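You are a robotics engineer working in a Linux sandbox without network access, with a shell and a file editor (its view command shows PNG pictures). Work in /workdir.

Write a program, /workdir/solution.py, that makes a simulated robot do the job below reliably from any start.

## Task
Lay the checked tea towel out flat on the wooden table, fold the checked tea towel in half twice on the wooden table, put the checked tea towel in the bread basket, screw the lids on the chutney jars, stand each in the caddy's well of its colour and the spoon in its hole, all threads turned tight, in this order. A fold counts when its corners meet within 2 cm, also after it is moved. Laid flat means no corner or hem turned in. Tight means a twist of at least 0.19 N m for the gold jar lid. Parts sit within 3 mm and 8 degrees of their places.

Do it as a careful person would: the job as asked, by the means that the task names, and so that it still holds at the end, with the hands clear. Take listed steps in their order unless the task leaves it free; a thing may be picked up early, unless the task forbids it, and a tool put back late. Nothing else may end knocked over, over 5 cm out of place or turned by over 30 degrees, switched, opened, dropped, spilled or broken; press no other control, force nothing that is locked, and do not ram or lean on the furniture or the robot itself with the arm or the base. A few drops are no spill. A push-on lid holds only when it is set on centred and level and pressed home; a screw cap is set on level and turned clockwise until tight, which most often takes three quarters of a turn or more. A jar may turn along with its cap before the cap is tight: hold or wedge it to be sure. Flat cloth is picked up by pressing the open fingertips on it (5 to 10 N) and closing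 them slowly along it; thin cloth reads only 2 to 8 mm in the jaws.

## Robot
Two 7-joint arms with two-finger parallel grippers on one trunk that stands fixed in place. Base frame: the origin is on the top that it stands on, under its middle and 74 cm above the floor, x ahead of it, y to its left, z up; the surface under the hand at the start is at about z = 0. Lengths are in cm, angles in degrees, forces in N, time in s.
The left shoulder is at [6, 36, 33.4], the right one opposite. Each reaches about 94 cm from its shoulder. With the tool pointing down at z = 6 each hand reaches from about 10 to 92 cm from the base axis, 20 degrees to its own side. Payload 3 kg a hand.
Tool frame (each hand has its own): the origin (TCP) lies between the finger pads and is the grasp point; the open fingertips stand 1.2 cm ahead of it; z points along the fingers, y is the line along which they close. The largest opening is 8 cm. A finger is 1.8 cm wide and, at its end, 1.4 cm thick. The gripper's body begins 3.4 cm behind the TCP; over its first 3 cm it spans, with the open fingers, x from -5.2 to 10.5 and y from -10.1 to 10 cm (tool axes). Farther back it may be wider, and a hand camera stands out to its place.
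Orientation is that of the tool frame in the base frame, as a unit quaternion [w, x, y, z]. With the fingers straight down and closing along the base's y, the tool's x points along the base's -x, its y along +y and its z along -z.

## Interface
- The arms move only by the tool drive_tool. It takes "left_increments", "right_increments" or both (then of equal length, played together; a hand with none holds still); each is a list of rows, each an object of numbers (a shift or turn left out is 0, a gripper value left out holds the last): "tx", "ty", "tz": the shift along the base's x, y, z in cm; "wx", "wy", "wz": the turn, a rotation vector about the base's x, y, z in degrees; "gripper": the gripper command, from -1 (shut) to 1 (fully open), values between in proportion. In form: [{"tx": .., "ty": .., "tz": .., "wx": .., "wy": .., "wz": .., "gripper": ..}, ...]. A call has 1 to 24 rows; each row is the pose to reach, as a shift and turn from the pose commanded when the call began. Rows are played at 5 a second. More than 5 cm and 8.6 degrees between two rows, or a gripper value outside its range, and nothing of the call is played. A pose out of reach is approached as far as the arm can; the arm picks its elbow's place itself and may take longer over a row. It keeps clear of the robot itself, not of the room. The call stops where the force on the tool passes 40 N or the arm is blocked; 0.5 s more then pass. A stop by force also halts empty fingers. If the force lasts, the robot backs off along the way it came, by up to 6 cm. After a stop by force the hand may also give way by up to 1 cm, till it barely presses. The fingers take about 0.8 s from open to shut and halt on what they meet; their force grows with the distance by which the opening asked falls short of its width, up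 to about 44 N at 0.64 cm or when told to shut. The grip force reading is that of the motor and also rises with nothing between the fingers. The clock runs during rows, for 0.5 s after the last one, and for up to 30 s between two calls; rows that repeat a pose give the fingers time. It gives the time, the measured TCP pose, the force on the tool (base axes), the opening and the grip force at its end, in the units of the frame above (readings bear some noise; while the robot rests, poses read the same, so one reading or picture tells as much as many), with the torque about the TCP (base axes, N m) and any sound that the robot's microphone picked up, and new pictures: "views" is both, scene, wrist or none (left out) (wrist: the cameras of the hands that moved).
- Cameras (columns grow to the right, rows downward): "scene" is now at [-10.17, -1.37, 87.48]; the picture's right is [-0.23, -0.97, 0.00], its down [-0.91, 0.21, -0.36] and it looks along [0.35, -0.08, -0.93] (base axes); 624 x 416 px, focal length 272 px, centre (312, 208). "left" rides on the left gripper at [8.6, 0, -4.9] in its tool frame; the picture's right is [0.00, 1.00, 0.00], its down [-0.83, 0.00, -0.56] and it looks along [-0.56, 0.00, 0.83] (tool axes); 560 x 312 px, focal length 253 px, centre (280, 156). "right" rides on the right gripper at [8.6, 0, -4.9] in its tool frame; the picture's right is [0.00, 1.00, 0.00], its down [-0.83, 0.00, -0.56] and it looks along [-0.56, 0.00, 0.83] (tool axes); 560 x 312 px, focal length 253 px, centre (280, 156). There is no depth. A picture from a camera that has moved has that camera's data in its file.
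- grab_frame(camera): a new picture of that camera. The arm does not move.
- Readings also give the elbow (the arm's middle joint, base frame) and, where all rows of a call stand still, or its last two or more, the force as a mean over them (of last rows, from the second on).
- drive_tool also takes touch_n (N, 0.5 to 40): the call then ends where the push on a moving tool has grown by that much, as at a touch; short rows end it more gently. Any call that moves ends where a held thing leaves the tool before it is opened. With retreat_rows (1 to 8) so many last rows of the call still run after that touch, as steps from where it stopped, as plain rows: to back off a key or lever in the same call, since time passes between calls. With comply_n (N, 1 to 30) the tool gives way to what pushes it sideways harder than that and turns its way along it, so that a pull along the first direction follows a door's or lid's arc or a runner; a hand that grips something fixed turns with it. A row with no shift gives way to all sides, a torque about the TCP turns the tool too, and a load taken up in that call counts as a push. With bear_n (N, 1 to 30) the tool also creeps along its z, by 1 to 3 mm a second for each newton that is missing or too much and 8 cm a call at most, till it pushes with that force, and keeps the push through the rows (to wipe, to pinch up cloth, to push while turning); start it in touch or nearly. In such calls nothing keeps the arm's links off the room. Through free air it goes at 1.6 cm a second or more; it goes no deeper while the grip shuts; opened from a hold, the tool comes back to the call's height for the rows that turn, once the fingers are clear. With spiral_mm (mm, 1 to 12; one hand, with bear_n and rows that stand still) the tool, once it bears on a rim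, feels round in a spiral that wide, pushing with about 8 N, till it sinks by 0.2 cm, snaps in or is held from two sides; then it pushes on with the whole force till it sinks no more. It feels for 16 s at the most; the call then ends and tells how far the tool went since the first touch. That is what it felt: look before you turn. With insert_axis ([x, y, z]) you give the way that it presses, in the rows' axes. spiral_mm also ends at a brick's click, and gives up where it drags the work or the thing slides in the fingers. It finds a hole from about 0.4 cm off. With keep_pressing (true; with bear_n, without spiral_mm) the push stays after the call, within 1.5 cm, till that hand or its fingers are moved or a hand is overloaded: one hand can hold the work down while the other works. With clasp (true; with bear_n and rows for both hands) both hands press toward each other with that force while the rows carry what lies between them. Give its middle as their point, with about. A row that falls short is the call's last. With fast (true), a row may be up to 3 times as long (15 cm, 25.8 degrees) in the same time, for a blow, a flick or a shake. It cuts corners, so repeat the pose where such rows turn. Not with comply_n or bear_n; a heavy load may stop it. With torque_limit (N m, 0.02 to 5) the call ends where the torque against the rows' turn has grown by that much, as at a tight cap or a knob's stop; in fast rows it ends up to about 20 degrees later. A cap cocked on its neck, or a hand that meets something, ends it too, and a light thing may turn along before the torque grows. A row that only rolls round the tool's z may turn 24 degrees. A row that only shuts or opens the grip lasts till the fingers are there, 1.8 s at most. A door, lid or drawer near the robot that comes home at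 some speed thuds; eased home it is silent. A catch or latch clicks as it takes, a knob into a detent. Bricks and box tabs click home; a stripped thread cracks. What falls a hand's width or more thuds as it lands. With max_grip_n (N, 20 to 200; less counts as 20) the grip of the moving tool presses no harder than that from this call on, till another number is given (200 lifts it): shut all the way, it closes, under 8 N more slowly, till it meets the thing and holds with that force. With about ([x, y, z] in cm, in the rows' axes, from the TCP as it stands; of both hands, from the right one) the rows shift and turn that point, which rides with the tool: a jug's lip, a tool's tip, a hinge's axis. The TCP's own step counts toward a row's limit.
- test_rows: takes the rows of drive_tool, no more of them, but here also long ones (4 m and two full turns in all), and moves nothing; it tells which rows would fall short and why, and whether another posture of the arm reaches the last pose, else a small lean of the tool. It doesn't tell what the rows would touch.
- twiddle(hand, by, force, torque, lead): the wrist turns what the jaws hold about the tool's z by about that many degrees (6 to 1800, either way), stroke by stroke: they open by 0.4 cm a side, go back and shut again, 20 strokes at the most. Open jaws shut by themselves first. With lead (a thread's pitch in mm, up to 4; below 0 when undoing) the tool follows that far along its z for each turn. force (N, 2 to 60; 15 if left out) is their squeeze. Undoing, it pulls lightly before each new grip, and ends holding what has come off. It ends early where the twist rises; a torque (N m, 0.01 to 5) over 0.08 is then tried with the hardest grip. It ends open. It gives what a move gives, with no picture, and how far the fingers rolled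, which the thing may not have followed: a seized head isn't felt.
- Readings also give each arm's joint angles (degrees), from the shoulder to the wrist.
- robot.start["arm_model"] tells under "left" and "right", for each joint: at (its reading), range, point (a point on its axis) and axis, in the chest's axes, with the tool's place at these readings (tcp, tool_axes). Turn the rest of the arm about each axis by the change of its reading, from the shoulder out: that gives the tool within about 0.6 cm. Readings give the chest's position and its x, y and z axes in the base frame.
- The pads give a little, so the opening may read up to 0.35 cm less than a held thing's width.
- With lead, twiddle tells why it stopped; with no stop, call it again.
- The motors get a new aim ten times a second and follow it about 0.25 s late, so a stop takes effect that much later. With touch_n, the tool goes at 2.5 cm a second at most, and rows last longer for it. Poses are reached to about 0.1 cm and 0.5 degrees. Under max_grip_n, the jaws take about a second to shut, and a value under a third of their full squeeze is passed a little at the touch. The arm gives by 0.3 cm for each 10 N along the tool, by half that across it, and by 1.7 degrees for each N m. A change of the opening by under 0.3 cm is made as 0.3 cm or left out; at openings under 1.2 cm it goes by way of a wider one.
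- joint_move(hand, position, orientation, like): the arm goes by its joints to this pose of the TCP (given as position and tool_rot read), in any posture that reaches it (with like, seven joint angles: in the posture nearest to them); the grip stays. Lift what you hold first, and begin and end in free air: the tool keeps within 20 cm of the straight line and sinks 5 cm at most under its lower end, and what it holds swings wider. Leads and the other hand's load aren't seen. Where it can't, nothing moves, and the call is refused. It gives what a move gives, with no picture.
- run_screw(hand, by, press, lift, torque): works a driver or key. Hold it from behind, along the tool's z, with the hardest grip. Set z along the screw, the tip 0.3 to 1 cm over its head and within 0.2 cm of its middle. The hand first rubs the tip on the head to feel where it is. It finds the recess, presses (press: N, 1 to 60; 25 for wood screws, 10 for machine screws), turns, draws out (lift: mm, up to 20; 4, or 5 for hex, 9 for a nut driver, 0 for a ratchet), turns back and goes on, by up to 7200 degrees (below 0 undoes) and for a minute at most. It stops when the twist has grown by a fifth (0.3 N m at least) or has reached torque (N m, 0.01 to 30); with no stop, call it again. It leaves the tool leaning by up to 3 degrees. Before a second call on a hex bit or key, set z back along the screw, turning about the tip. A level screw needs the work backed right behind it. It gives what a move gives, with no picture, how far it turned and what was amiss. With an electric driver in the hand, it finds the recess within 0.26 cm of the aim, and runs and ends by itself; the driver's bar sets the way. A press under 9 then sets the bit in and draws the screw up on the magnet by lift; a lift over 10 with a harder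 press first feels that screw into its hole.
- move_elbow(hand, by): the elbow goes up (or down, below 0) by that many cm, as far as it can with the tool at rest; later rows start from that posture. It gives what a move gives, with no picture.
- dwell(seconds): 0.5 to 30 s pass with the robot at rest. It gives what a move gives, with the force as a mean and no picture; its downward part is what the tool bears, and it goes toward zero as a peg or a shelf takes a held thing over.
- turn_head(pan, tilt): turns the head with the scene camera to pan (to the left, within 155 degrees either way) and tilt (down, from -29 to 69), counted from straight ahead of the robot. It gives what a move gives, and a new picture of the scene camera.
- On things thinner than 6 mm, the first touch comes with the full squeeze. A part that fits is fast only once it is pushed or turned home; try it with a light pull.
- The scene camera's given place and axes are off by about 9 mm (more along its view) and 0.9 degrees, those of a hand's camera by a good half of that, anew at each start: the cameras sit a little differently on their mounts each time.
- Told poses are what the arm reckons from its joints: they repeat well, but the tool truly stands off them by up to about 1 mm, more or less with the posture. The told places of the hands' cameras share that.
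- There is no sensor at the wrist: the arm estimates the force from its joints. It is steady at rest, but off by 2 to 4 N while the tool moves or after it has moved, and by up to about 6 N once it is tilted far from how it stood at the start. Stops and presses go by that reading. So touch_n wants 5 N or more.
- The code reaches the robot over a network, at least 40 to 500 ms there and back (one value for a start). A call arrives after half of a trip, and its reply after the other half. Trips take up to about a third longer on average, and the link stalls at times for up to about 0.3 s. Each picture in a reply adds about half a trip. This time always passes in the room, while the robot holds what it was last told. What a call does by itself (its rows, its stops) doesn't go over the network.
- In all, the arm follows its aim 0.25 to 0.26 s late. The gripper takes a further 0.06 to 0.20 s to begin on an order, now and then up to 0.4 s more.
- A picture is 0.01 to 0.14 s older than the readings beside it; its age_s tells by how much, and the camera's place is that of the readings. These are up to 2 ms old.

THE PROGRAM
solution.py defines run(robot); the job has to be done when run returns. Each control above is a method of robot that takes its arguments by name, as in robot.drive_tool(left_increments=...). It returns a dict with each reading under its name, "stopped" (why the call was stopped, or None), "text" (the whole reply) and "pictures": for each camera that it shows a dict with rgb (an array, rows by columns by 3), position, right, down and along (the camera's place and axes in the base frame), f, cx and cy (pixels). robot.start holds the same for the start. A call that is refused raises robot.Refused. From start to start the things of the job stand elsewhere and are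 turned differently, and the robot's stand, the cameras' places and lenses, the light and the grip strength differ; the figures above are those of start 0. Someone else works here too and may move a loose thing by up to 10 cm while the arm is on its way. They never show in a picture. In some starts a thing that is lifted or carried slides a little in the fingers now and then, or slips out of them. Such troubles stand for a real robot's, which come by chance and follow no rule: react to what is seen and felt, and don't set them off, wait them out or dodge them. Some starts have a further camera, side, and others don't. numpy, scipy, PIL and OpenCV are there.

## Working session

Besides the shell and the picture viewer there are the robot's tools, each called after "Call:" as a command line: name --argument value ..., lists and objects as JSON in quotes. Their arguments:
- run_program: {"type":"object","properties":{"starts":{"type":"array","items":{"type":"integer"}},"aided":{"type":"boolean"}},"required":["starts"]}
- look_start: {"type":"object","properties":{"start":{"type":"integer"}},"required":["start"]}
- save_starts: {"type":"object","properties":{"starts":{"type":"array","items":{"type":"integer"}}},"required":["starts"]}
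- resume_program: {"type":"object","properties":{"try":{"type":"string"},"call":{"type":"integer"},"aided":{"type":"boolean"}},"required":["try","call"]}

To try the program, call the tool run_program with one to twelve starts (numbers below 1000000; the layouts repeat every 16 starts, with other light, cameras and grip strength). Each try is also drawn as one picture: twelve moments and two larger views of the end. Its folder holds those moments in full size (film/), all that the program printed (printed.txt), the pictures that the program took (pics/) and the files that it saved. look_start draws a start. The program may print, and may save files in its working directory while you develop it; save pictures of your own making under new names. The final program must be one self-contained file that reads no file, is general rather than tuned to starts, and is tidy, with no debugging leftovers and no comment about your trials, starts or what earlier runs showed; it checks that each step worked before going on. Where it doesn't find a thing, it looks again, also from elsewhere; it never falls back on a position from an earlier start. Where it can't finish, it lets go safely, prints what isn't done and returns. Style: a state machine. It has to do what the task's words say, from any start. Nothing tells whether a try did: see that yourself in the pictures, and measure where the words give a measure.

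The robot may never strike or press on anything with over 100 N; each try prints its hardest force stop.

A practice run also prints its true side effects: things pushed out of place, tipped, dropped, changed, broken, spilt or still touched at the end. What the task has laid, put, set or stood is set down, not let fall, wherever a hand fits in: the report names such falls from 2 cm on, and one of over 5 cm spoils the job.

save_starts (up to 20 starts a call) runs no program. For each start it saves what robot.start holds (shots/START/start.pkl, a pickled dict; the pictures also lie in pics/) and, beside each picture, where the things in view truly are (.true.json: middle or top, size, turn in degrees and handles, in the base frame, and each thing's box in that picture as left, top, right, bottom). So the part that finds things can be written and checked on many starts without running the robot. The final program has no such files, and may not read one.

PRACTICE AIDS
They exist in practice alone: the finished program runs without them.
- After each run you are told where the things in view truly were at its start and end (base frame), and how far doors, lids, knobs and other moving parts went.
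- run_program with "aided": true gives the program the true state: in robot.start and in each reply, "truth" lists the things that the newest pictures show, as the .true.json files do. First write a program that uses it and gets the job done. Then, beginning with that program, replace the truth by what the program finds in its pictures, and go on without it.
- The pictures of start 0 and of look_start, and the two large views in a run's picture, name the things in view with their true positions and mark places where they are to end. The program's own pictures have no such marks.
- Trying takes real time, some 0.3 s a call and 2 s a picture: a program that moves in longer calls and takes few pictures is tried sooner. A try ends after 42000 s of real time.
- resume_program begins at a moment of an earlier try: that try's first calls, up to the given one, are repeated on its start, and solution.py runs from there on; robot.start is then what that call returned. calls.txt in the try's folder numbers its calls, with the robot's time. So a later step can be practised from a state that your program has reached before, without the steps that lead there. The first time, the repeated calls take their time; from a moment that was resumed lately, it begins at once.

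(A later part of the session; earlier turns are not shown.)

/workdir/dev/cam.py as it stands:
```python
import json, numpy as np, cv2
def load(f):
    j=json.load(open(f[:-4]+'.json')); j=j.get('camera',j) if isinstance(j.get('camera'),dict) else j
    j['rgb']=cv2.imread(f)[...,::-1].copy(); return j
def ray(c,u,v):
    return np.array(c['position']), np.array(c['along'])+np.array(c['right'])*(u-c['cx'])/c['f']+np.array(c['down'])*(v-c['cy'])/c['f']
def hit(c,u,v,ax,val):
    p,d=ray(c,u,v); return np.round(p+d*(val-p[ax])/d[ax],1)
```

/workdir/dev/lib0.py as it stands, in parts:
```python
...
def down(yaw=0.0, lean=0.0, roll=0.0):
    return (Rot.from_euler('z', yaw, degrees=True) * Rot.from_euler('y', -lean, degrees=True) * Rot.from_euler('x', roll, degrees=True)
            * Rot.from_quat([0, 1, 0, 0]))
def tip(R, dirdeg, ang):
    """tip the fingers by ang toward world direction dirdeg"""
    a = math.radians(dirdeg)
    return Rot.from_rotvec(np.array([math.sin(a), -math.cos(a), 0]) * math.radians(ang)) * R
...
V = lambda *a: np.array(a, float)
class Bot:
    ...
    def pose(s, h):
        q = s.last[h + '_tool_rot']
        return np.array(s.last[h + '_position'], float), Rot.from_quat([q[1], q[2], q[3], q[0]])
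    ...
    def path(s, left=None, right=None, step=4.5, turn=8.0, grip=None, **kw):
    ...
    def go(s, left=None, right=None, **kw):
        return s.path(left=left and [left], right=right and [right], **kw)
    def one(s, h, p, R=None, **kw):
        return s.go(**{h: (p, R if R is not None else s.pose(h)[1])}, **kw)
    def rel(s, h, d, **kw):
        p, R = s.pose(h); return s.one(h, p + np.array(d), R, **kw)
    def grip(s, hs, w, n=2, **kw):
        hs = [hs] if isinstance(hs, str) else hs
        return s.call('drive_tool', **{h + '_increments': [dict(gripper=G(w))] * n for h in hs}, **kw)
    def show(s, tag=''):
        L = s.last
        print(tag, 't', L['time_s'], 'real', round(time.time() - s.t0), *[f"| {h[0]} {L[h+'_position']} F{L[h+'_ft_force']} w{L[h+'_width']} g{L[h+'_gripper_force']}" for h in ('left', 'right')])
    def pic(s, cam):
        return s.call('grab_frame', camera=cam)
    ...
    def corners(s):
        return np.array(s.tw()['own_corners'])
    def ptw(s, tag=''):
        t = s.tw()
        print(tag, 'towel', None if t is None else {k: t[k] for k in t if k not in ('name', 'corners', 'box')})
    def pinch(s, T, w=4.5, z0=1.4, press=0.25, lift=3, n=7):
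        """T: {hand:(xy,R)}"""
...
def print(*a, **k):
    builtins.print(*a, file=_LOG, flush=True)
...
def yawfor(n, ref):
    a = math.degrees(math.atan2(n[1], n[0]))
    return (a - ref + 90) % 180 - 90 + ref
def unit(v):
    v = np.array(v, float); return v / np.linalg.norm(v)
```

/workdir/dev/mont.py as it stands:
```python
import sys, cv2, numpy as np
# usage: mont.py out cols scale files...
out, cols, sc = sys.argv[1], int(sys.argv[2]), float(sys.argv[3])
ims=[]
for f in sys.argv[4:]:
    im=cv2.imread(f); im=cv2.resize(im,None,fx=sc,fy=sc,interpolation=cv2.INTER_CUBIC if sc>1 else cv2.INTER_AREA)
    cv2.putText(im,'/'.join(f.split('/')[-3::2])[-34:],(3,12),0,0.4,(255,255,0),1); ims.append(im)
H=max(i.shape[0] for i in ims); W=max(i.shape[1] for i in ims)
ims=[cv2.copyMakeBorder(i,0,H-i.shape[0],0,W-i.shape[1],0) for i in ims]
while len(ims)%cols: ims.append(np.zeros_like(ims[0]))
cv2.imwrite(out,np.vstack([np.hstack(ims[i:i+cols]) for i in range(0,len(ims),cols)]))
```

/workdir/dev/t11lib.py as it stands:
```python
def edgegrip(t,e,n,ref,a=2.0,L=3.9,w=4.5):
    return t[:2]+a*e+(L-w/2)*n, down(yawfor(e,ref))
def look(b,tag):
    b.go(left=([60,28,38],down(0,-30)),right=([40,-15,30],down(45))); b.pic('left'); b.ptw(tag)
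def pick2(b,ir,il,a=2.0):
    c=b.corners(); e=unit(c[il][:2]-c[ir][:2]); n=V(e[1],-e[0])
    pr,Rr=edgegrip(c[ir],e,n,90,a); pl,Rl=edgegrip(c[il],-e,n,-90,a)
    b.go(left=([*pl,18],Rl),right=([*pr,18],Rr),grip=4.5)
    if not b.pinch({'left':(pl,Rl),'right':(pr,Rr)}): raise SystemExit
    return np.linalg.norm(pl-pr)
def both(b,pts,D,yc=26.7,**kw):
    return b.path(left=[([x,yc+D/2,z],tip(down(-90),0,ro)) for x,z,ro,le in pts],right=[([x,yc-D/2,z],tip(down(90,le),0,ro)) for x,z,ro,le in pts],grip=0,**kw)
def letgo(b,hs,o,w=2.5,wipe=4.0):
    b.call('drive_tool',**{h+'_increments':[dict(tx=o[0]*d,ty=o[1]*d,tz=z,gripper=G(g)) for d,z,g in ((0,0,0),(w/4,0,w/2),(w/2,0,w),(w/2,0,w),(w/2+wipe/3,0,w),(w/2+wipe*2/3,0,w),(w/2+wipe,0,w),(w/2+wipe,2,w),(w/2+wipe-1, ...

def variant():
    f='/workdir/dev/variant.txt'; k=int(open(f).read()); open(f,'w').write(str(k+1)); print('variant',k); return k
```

View /tmp/m.png

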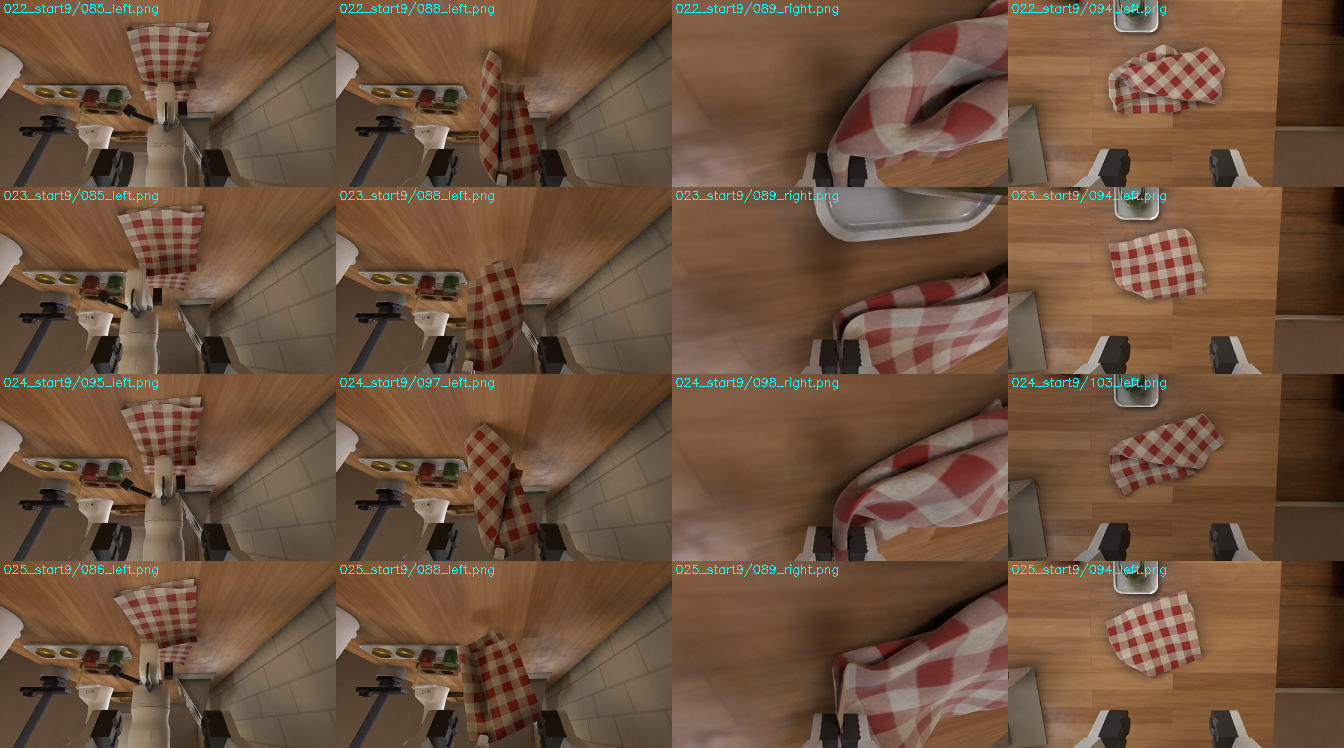

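```bash
cd /workdir
echo 0 > dev/variant.txt
cat > dev/t15.py <<'EOF'
def run(robot):
    b=Bot(robot); b.pic('left'); b.ptw(); k=variant()
    try:
        c=b.corners(); er=(c[0]+c[1])[:2]/2; el=(c[2]+c[3])[:2]/2; e=unit(el-er); n=V(e[1],-e[0]); m0=(er+el)/2-16*n
        if k==0:
            R=down(yawfor(n,0)); m=m0+n*1.8
            b.go(left=([60,44,9],down(-125,35)),right=([*m,18],R),grip=5)
            if not b.pinch({'right':(m,R)},w=5.5,z0=1.5,press=.28,lift=0.5): raise SystemExit
            b.pic('left')
            for z in (4.5,7.5,10.5,14):
                b.one('right',[*m,z],step=1.5); b.pic('left'); b.ptw(z)
            b.one('right',[*m,2.5],step=1.5); b.pic('left'); b.ptw('back')
            b.grip('right',5,n=1); b.rel('right',[0,0,8]); b.pic('left'); b.ptw('rel')
        else:
            w=5.5; p=er-n*3+e*(4.2-w/2); R=tip(down(yawfor(n,0)),90,3)
            b.go(left=([60,30,9],down(-105,35)),right=([*p,18],R),grip=5)
            if not b.pinch({'right':(p,R)},w=w,z0=1.42,press=.25,lift=0.5): raise SystemExit
            b.pic('left'); b.pic('right'); b.ptw('shut')
            b.rel('right',[0,1,4]); b.pic('left'); b.pic('right'); b.ptw('up')
            b.one('left',[60,52,25],down(-105,25))
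            b.rel('right',[0,5,6]); b.pic('left'); b.ptw('up')
            b.rel('right',[0,10,3]); b.pic('left'); b.ptw('up')
            b.rel('right',[0,10,-3]); b.pic('left'); b.ptw('up')
    except SystemExit: print('abort')
EOF
cat dev/lib0.py dev/t11lib.py dev/t15.py > solution.py
```

```text
(no output)
```

Call:
resume_program --try "runs/021_start9" --call 55 --aided true

```text
start 9: the program ran to its end; ended at 165 s after 20 calls; force stops 0; side effects: none; picture: runs/026_start9/film.png
truly, at the start (base frame, cm): checked tea towel middle [22.6, -24.2, 1.8], its own corners [[19.6, -16.6, 0.1], [14.1, -22.2, 2.0], [29.0, -35.4, 0.3], [36.9, -20.6, 0.1]], 31% lying open; wooden table top [36.9, -26.2, 0.0], turned -90.0 degrees; wooden caddy middle [20.8, 2.0, 1.2], turned -101.0 degrees; cilantro chutney jar middle [31.1, 17.5, 3.0], turned -90.0 degrees; tomato chutney jar middle [23.3, 17.5, 3.0], turned -90.0 degrees; chutney spoon middle [19.4, 14.3, 6.3], turned -90.0 degrees; gold jar lid middle [15.5, 17.5, 1.1], turned -90.0 degrees; gold jar lid middle [7.7, 17.5, 1.1], turned -90.0 degrees; leaflet middle [63.1, -25.7, 13.3], turned -81.0 degrees; bread basket middle [21.0, -57.7, 2.0], turned -86.0 degrees
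truly, at the end (base frame, cm): checked tea towel middle [45.9, 26.5, 0.8], its own corners [[54.7, 14.4, 1.4], [54.5, 14.6, 0.7], [52.5, 38.3, 0.4], [52.9, 37.5, 1.1]], 32% lying open; wooden table top [36.9, -26.2, 0.0], turned -90.0 degrees; wooden caddy middle [20.8, 2.0, 1.2], turned -101.0 degrees; cilantro chutney jar middle [31.1, 17.5, 3.0], turned -90.0 degrees; tomato chutney jar middle [23.3, 17.5, 3.0], turned -90.0 degrees; chutney spoon middle [19.4, 14.3, 6.3], turned -90.0 degrees; gold jar lid middle [15.5, 17.5, 1.1], turned -90.0 degrees; gold jar lid middle [7.7, 17.5, 1.1], turned -90.0 degrees; narrow dish middle [19.4, 17.5, 1.3], turned -90.0 degrees
```

Call:
resume_program --try "runs/021_start9" --call 55 --aided true

```text
start 9: the program ran to its end; ended at 156 s after 18 calls; force stops 0; side effects: naan towel is still touched; picture: runs/027_start9/film.png
truly, at the start (base frame, cm): checked tea towel middle [22.6, -24.2, 1.8], its own corners [[19.6, -16.6, 0.1], [14.1, -22.2, 2.0], [29.0, -35.4, 0.3], [36.9, -20.6, 0.1]], 31% lying open; wooden table top [36.9, -26.2, 0.0], turned -90.0 degrees; wooden caddy middle [20.8, 2.0, 1.2], turned -101.0 degrees; cilantro chutney jar middle [31.1, 17.5, 3.0], turned -90.0 degrees; tomato chutney jar middle [23.3, 17.5, 3.0], turned -90.0 degrees; chutney spoon middle [19.4, 14.3, 6.3], turned -90.0 degrees; gold jar lid middle [15.5, 17.5, 1.1], turned -90.0 degrees; gold jar lid middle [7.7, 17.5, 1.1], turned -90.0 degrees; leaflet middle [63.1, -25.7, 13.3], turned -81.0 degrees; bread basket middle [21.0, -57.7, 2.0], turned -86.0 degrees
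truly, at the end (base frame, cm): checked tea towel middle [49.9, 31.4, 2.7], its own corners [[55.9, 30.3, 12.6], [55.6, 30.6, 12.4], [56.8, 44.7, 0.3], [57.2, 44.1, 1.1]], 27% lying open; wooden table top [36.9, -26.2, 0.0], turned -90.0 degrees; wooden caddy middle [20.8, 2.0, 1.2], turned -101.0 degrees; cilantro chutney jar middle [31.1, 17.5, 3.0], turned -90.0 degrees; tomato chutney jar middle [23.3, 17.5, 3.0], turned -90.0 degrees; chutney spoon middle [19.4, 14.3, 6.3], turned -90.0 degrees; gold jar lid middle [15.5, 17.5, 1.1], turned -90.0 degrees; gold jar lid middle [7.7, 17.5, 1.1], turned -90.0 degrees; narrow dish middle [19.4, 17.5, 1.3], turned -90.0 degrees
```

```bash
cd /workdir; cat > dev/montr.py <<'EOF'
import sys,cv2,subprocess
fs=[]
for i,f in enumerate(sys.argv[4:]):
    im=cv2.imread(f)
    if 'scene' not in f: im=im[::-1,::-1]
    import os; d='/tmp/r/'+f.split('/')[-3]+'/pics'; os.makedirs(d,exist_ok=True); g=d+'/'+f.split('/')[-1]; cv2.imwrite(g,im); fs.append(g)
subprocess.run(['python3','/workdir/dev/mont.py']+sys.argv[1:4]+fs)
EOF
for r in 026 027; do grep -v '^ t ' runs/${r}_start9/log.txt | sed 's/towel.*own_corners//' | cut -c1-250; done; python3 dev/montr.py /tmp/m.png 4 0.65 $(for r in 026 027; do ls runs/${r}_start9/pics/*{left,right}.png | sort | tail -7; done)
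```

```text
 ': [[56.1, 6.8, 1.4], [55.9, 7.0, 0.7], [55.9, 46.5, 0.3], [56.4, 45.9, 1.2]], 'lies_open': 0.51}
variant 0
PINCH ['right'] [[41.9, 26.6]] [True] [(0.67, 4.4)] [(1.44, 4.7), [(1.43, 6.7, 0.67, 4.9)]] [] t 154.2
4.5 ': [[54.8, 7.9, 1.4], [54.6, 8.0, 0.8], [54.6, 45.4, 0.4], [55.1, 44.7, 1.2]], 'lies_open': 0.47}
7.5 ': [[54.3, 9.3, 1.4], [54.1, 9.5, 0.8], [53.9, 44.0, 0.4], [54.5, 43.3, 1.2]], 'lies_open': 0.43}
10.5 ': [[53.7, 11.4, 1.4], [53.5, 11.6, 0.8], [52.9, 41.9, 0.4], [53.5, 41.2, 1.2]], 'lies_open': 0.37}
14 ': [[52.9, 15.0, 1.4], [52.7, 15.2, 0.8], [52.2, 38.2, 0.4], [52.6, 37.4, 1.2]], 'lies_open': 0.28}
back ': [[53.0, 14.8, 1.4], [52.8, 15.0, 0.7], [52.1, 38.2, 0.4], [52.6, 37.5, 1.2]], 'lies_open': 0.29}
rel ': [[54.7, 14.4, 1.4], [54.5, 14.6, 0.7], [52.5, 38.3, 0.4], [52.9, 37.5, 1.1]], 'lies_open': 0.32}
 ': [[56.1, 6.8, 1.4], [55.9, 7.0, 0.7], [55.9, 46.5, 0.3], [56.4, 45.9, 1.2]], 'lies_open': 0.51}
variant 1
PINCH ['right'] [[53.0, 8.4]] [True] [(0.29, 31.2)] [(1.46, 8.4), [(1.46, 7.5, 0.29, 30.9)]] [] t 148.0
shut ': [[55.9, 8.0, 1.5], [55.6, 8.3, 1.2], [56.8, 44.7, 0.3], [57.3, 44.1, 1.1]], 'lies_open': 0.48}
up ': [[56.0, 9.0, 5.5], [55.6, 9.3, 5.2], [56.8, 44.7, 0.3], [57.3, 44.1, 1.1]], 'lies_open': 0.47}
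up ': [[55.9, 14.0, 11.5], [55.6, 14.3, 11.3], [56.8, 44.7, 0.3], [57.2, 44.1, 1.1]], 'lies_open': 0.41}
up ': [[55.9, 24.0, 14.4], [55.6, 24.3, 14.2], [56.8, 44.7, 0.3], [57.2, 44.1, 1.1]], 'lies_open': 0.31}
SHORT right 3.82 [46.6, 78.4, 31.3, 25.3, -29.5, 77.6, 59.6]
up ': [[55.9, 30.3, 12.6], [55.6, 30.6, 12.4], [56.8, 44.7, 0.3], [57.2, 44.1, 1.1]], 'lies_open': 0.27}ls: cannot access 'runs/026_start9/pics/*right.png': No such file or directory
```

View /tmp/m.png

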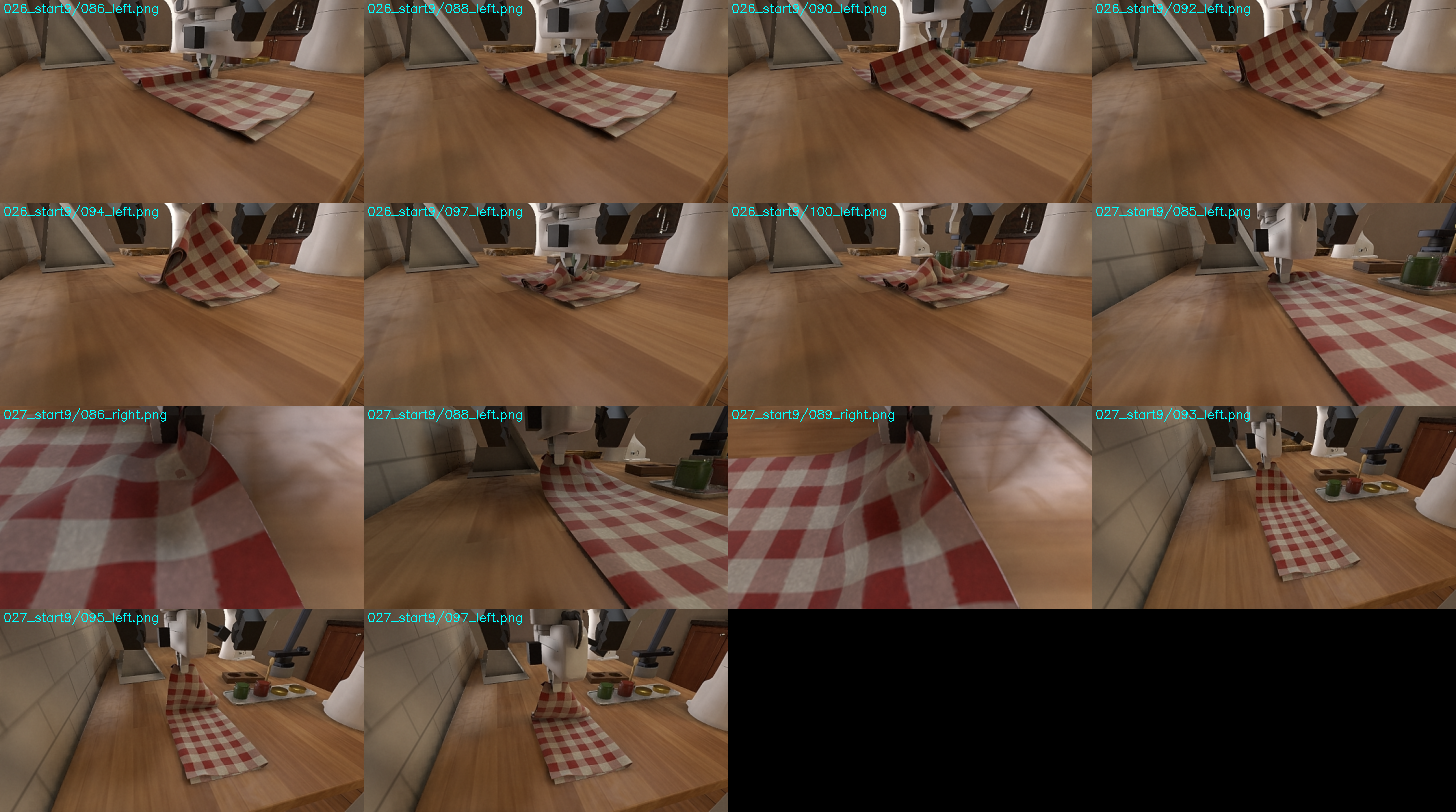

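```bash
cd /workdir
python3 -c "
import sys; sys.path.insert(0,'dev')
from cam import *
d='runs/026_start9/pics/'
for n,ox,pts in ((86,0,[(140,77)]),(88,364,[(504,74)]),(90,728,[(872,62),(905,52)]),(92,1092,[(1241,41),(1270,32)])):
    c=load(d+f'{n:03d}_left.png')
    print(n,[hit(c,559-(u-ox)/.65,311-v/.65,1,26.6).tolist() for u,v in pts])
"
cat > dev/t16.py <<'EOF'
def run(robot):
    b=Bot(robot); b.pic('left'); b.ptw()
    try:
        c=b.corners(); er=(c[0]+c[1])[:2]/2; el=(c[2]+c[3])[:2]/2; e=unit(el-er); n=V(e[1],-e[0]); m0=(er+el)/2-16*n
        R=down(yawfor(n,0),12); m=m0+n*1.8; H=down(-180,22)
        b.path(left=[([60,42,30],down(-90)),([60,44,20],H)]); b.show()
        b.go(right=([*m,18],R),grip=5)
        if not b.pinch({'right':(m,R)},w=5.5,z0=1.55,press=.28,lift=0.5): raise SystemExit
        b.one('right',[*m,8.5],step=1.5); b.show(); b.ptw('tent')
        q=m+11.5*n
        b.path(left=[([q[0]+2,q[1],14],H)],grip=4,views='both'); b.show(); print(b.last['left_joint angles'],b.last['left_elbow'])
        b.path(left=[([*q,4.9],H)],step=2,views='both'); b.show()
        b.grip('left',0,n=2,views='wrist'); b.show(); b.ptw('held')
        def pair(c,ya,z,ro,hd=5.9):
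            u=V(math.cos(math.radians(ya)),math.sin(math.radians(ya)))
            return ([*(c+hd*u),z],tip(down(ya-180,22),ya-90,ro)),([*(c-hd*u),z],tip(down(ya,12),ya-90,ro))
        c=(m+q)/2
        P=[pair(c,0,10,0),pair(c,0,25,0),pair(V(55,22),45,25,0),pair(V(64,20),90,25,15)]
        b.path(left=[p[0] for p in P],right=[p[1] for p in P],step=2.5,grip=0,views='both'); b.show(); b.ptw('hang')
        P=[pair(V(66,20),90,21.5,15),pair(V(61,20),90,18,15),pair(V(49,20),90,6,15),pair(V(45.5,20),90,3.6,10)]
        b.path(left=[p[0] for p in P],right=[p[1] for p in P],step=2,grip=0,views='both'); b.show(); b.ptw('down')
        b.grip(['left','right'],3.5,n=1)
        b.path(**{h:[(b.pose(h)[0]+V(0,0,12),b.pose(h)[1])] for h in ('left','right')})
        b.go(right=([40,-15,30],down(45)))
        b.go(left=([56,20,26],down(0,-30))); b.pic('left'); b.ptw('fold2')
    except SystemExit: print('abort')
EOF
cat dev/lib0.py dev/t11lib.py dev/t16.py > solution.py
```

```text
86 [[56.1, 26.6, 2.3]]
88 [[56.1, 26.6, 2.8]]
90 [[55.2, 26.6, 4.7], [48.9, 26.6, 5.9]]
92 [[54.1, 26.6, 7.8], [48.6, 26.6, 9.2]]
```

```bash
cd /workdir; ls; ls runs | tail -20
```

```text
dev
pics
runs
shots
solution.py
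start0
summ.py
013_start3
014_start0
014_start1
014_start3
014_start4
014_start7
014_start9
015_start9
016_start9
017_start9
018_start9
019_start9
020_start9
021_start9
022_start9
023_start9
024_start9
025_start9
026_start9
027_start9
```

```bash
cd /workdir; cat dev/lib0.py; echo ------; cat dev/t11lib.py; echo ------; cat dev/t16.py
```

```text
import math, time, json, pickle
import numpy as np, cv2
from scipy.spatial.transform import Rotation as Rot, Slerp

def down(yaw=0.0, lean=0.0, roll=0.0):
    return (Rot.from_euler('z', yaw, degrees=True) * Rot.from_euler('y', -lean, degrees=True) * Rot.from_euler('x', roll, degrees=True)
            * Rot.from_quat([0, 1, 0, 0]))
def tip(R, dirdeg, ang):
    """tip the fingers by ang toward world direction dirdeg"""
    a = math.radians(dirdeg)
    return Rot.from_rotvec(np.array([math.sin(a), -math.cos(a), 0]) * math.radians(ang)) * R
G = lambda w: float(np.clip(w / 4 - 1, -1, 1))
V = lambda *a: np.array(a, float)

class Bot:
    def __init__(s, robot):
        s.r = robot; s.last = robot.start; s.truth = robot.start.get('truth'); s.t0 = time.time()
    def pose(s, h):
        q = s.last[h + '_tool_rot']
        return np.array(s.last[h + '_position'], float), Rot.from_quat([q[1], q[2], q[3], q[0]])
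    def call(s, name, **kw):
        out = getattr(s.r, name)(**kw)
        if 'left_position' in out: s.last = out
        if out.get('truth'): s.truth = out['truth']
        return out
    def path(s, left=None, right=None, step=4.5, turn=8.0, grip=None, **kw):
        T = {h: t for h, t in (('left', left), ('right', right)) if t is not None}
        cur = {h: s.pose(h) for h in T}; seq = {h: [] for h in T}; prev = dict(cur)
        for k in range(len(next(iter(T.values())))):
            n = 1
            for h in T:
                p, R = T[h][k]; p0, R0 = prev[h]
                n = max(n, math.ceil(np.linalg.norm(np.array(p) - p0) / step - 1e-6), math.ceil(math.degrees((R * R0.inv()).magnitude()) / turn))
            for h in T:
                p, R = T[h][k]; p = np.array(p, float); p0, R0 = prev[h]; rv = (R * R0.inv()).as_rotvec()
                seq[h] += [(p0 + (p - p0) * i / n, Rot.from_rotvec(rv * i / n) * R0) for i in range(1, n + 1)]
                prev[h] = (p, R)
        N = len(seq[h])
        for a in range(0, N, 24):
            args = {}
            for h in T:
                p0, R0 = cur[h]; rows = []
                for p, R in seq[h][a:a + 24]:
                    row = dict(zip(('tx', 'ty', 'tz', 'wx', 'wy', 'wz'), map(float, np.r_[p - p0, (R * R0.inv()).as_rotvec(degrees=True)])))
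                    if grip is not None: row['gripper'] = G(grip) if not isinstance(grip, dict) else G(grip[h])
                    rows.append(row)
                args[h + '_increments'] = rows; cur[h] = seq[h][a:a + 24][-1]
            k = dict(kw)
            if a + 24 < N: k.pop('views', None)
            out = s.call('drive_tool', **args, **k)
            if out['stopped']:
                print('STOP', out['stopped'][:150]); break
        else:
            for h in T:
                e = np.linalg.norm(s.pose(h)[0] - prev[h][0])
                if e > 0.8: print('SHORT', h, round(e, 2), s.last[h + '_joint angles'])
        return out
    def go(s, left=None, right=None, **kw):
        return s.path(left=left and [left], right=right and [right], **kw)
    def one(s, h, p, R=None, **kw):
        return s.go(**{h: (p, R if R is not None else s.pose(h)[1])}, **kw)
    def rel(s, h, d, **kw):
        p, R = s.pose(h); return s.one(h, p + np.array(d), R, **kw)
    def grip(s, hs, w, n=2, **kw):
        hs = [hs] if isinstance(hs, str) else hs
        return s.call('drive_tool', **{h + '_increments': [dict(gripper=G(w))] * n for h in hs}, **kw)
    def show(s, tag=''):
        L = s.last
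        print(tag, 't', L['time_s'], 'real', round(time.time() - s.t0), *[f"| {h[0]} {L[h+'_position']} F{L[h+'_ft_force']} w{L[h+'_width']} g{L[h+'_gripper_force']}" for h in ('left', 'right')])
    def pic(s, cam):
        return s.call('grab_frame', camera=cam)
    def tw(s):
        for t in s.truth or []:
            if 'towel' in t['name']: return t
    def corners(s):
        return np.array(s.tw()['own_corners'])
    def ptw(s, tag=''):
        t = s.tw()
        print(tag, 'towel', None if t is None else {k: t[k] for k in t if k not in ('name', 'corners', 'box')})
    def pinch(s, T, w=4.5, z0=1.4, press=0.25, lift=3, n=7):
        """T: {hand:(xy,R)}"""
        hs = list(T); stops = []
        s.go(**{h: (V(*T[h][0], z0 + 2.5), T[h][1]) for h in hs}, grip=w)
        args = {}
        for h in hs:
            d = V(*T[h][0], 0) - s.pose(h)[0]
            args[h + '_increments'] = [dict(tx=d[0], ty=d[1], tz=d[2] + z0 + z) for z in (1.5, .8, .45, .3, .2, .1, 0, -press * .4, -press * .8, -press, -press)]
        s.call('drive_tool', **args); stops.append(s.last['stopped'])
        info = [(s.last[h + '_position'][2], s.last[h + '_ft_force'][2]) for h in hs]
        dz = {h: float(np.clip(s.last[h + '_position'][2] - z0, -0.15, 0.6)) for h in hs}
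        ws = list(np.linspace(w, 0, n + 1)[1:]) + [0, 0]
        for k in range(3):
            s.call('drive_tool', **{h + '_increments': [dict(gripper=G(x), tz=dz[h], tx=0.001 * i) for i, x in enumerate(ws)] for h in hs}); stops.append(s.last['stopped'])
            if not s.last['stopped'] or max(s.last[h + '_width'] for h in hs) < 0.8: break
            ws = [x for x in ws if x < max(s.last[h + '_width'] for h in hs) - .3] + [0]; dz = {h: -0.15 for h in hs}
        info.append([(s.last[h + '_position'][2], s.last[h + '_ft_force'][2], s.last[h + '_width'], s.last[h + '_gripper_force']) for h in hs])
        s.go(**{h: (V(*T[h][0], z0 + lift), T[h][1]) for h in hs}, grip=0, step=1.5)
        ok = [s.last[h + '_width'] > 0.1 and s.last[h + '_gripper_force'] > 2 for h in hs]
        print('PINCH', hs, [np.round(T[h][0], 1).tolist() for h in hs], ok, [(s.last[h + '_width'], s.last[h + '_gripper_force']) for h in hs], info, [x[:90] for x in stops if x], 't', s.last['time_s'])
        return all(ok)

import builtins
_LOG = open('log.txt', 'a')
def print(*a, **k):
    builtins.print(*a, file=_LOG, flush=True)
LAY = [57.15,62.87,55.11,51.78,57.44,59.44,58.53,60.0,63.22,59.13,59.93,55.21,48.28,55.18,54.31,60.63]
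def layout(robot):
    return int(np.argmin([abs(x - robot.start['left_position'][0]) for x in LAY]))
def yawfor(n, ref):
    a = math.degrees(math.atan2(n[1], n[0]))
    return (a - ref + 90) % 180 - 90 + ref
def unit(v):
    v = np.array(v, float); return v / np.linalg.norm(v)
------
def edgegrip(t,e,n,ref,a=2.0,L=3.9,w=4.5):
    return t[:2]+a*e+(L-w/2)*n, down(yawfor(e,ref))
def look(b,tag):
    b.go(left=([60,28,38],down(0,-30)),right=([40,-15,30],down(45))); b.pic('left'); b.ptw(tag)
def pick2(b,ir,il,a=2.0):
    c=b.corners(); e=unit(c[il][:2]-c[ir][:2]); n=V(e[1],-e[0])
    pr,Rr=edgegrip(c[ir],e,n,90,a); pl,Rl=edgegrip(c[il],-e,n,-90,a)
    b.go(left=([*pl,18],Rl),right=([*pr,18],Rr),grip=4.5)
    if not b.pinch({'left':(pl,Rl),'right':(pr,Rr)}): raise SystemExit
    return np.linalg.norm(pl-pr)
def both(b,pts,D,yc=26.7,**kw):
    return b.path(left=[([x,yc+D/2,z],tip(down(-90),0,ro)) for x,z,ro,le in pts],right=[([x,yc-D/2,z],tip(down(90,le),0,ro)) for x,z,ro,le in pts],grip=0,**kw)
def letgo(b,hs,o,w=2.5,wipe=4.0):
    b.call('drive_tool',**{h+'_increments':[dict(tx=o[0]*d,ty=o[1]*d,tz=z,gripper=G(g)) for d,z,g in ((0,0,0),(w/4,0,w/2),(w/2,0,w),(w/2,0,w),(w/2+wipe/3,0,w),(w/2+wipe*2/3,0,w),(w/2+wipe,0,w),(w/2+wipe,2,w),(w/2+wipe-1,6,w),(w/2+wipe-3,10,w))] for h in hs})

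def variant():
    f='/workdir/dev/variant.txt'; k=int(open(f).read()); open(f,'w').write(str(k+1)); print('variant',k); return k
------
def run(robot):
    b=Bot(robot); b.pic('left'); b.ptw()
    try:
        c=b.corners(); er=(c[0]+c[1])[:2]/2; el=(c[2]+c[3])[:2]/2; e=unit(el-er); n=V(e[1],-e[0]); m0=(er+el)/2-16*n
        R=down(yawfor(n,0),12); m=m0+n*1.8; H=down(-180,22)
        b.path(left=[([60,42,30],down(-90)),([60,44,20],H)]); b.show()
        b.go(right=([*m,18],R),grip=5)
        if not b.pinch({'right':(m,R)},w=5.5,z0=1.55,press=.28,lift=0.5): raise SystemExit
        b.one('right',[*m,8.5],step=1.5); b.show(); b.ptw('tent')
        q=m+11.5*n
        b.path(left=[([q[0]+2,q[1],14],H)],grip=4,views='both'); b.show(); print(b.last['left_joint angles'],b.last['left_elbow'])
        b.path(left=[([*q,4.9],H)],step=2,views='both'); b.show()
        b.grip('left',0,n=2,views='wrist'); b.show(); b.ptw('held')
        def pair(c,ya,z,ro,hd=5.9):
            u=V(math.cos(math.radians(ya)),math.sin(math.radians(ya)))
            return ([*(c+hd*u),z],tip(down(ya-180,22),ya-90,ro)),([*(c-hd*u),z],tip(down(ya,12),ya-90,ro))
        c=(m+q)/2
        P=[pair(c,0,10,0),pair(c,0,25,0),pair(V(55,22),45,25,0),pair(V(64,20),90,25,15)]
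        b.path(left=[p[0] for p in P],right=[p[1] for p in P],step=2.5,grip=0,views='both'); b.show(); b.ptw('hang')
        P=[pair(V(66,20),90,21.5,15),pair(V(61,20),90,18,15),pair(V(49,20),90,6,15),pair(V(45.5,20),90,3.6,10)]
        b.path(left=[p[0] for p in P],right=[p[1] for p in P],step=2,grip=0,views='both'); b.show(); b.ptw('down')
        b.grip(['left','right'],3.5,n=1)
        b.path(**{h:[(b.pose(h)[0]+V(0,0,12),b.pose(h)[1])] for h in ('left','right')})
        b.go(right=([40,-15,30],down(45)))
        b.go(left=([56,20,26],down(0,-30))); b.pic('left'); b.ptw('fold2')
    except SystemExit: print('abort')
```

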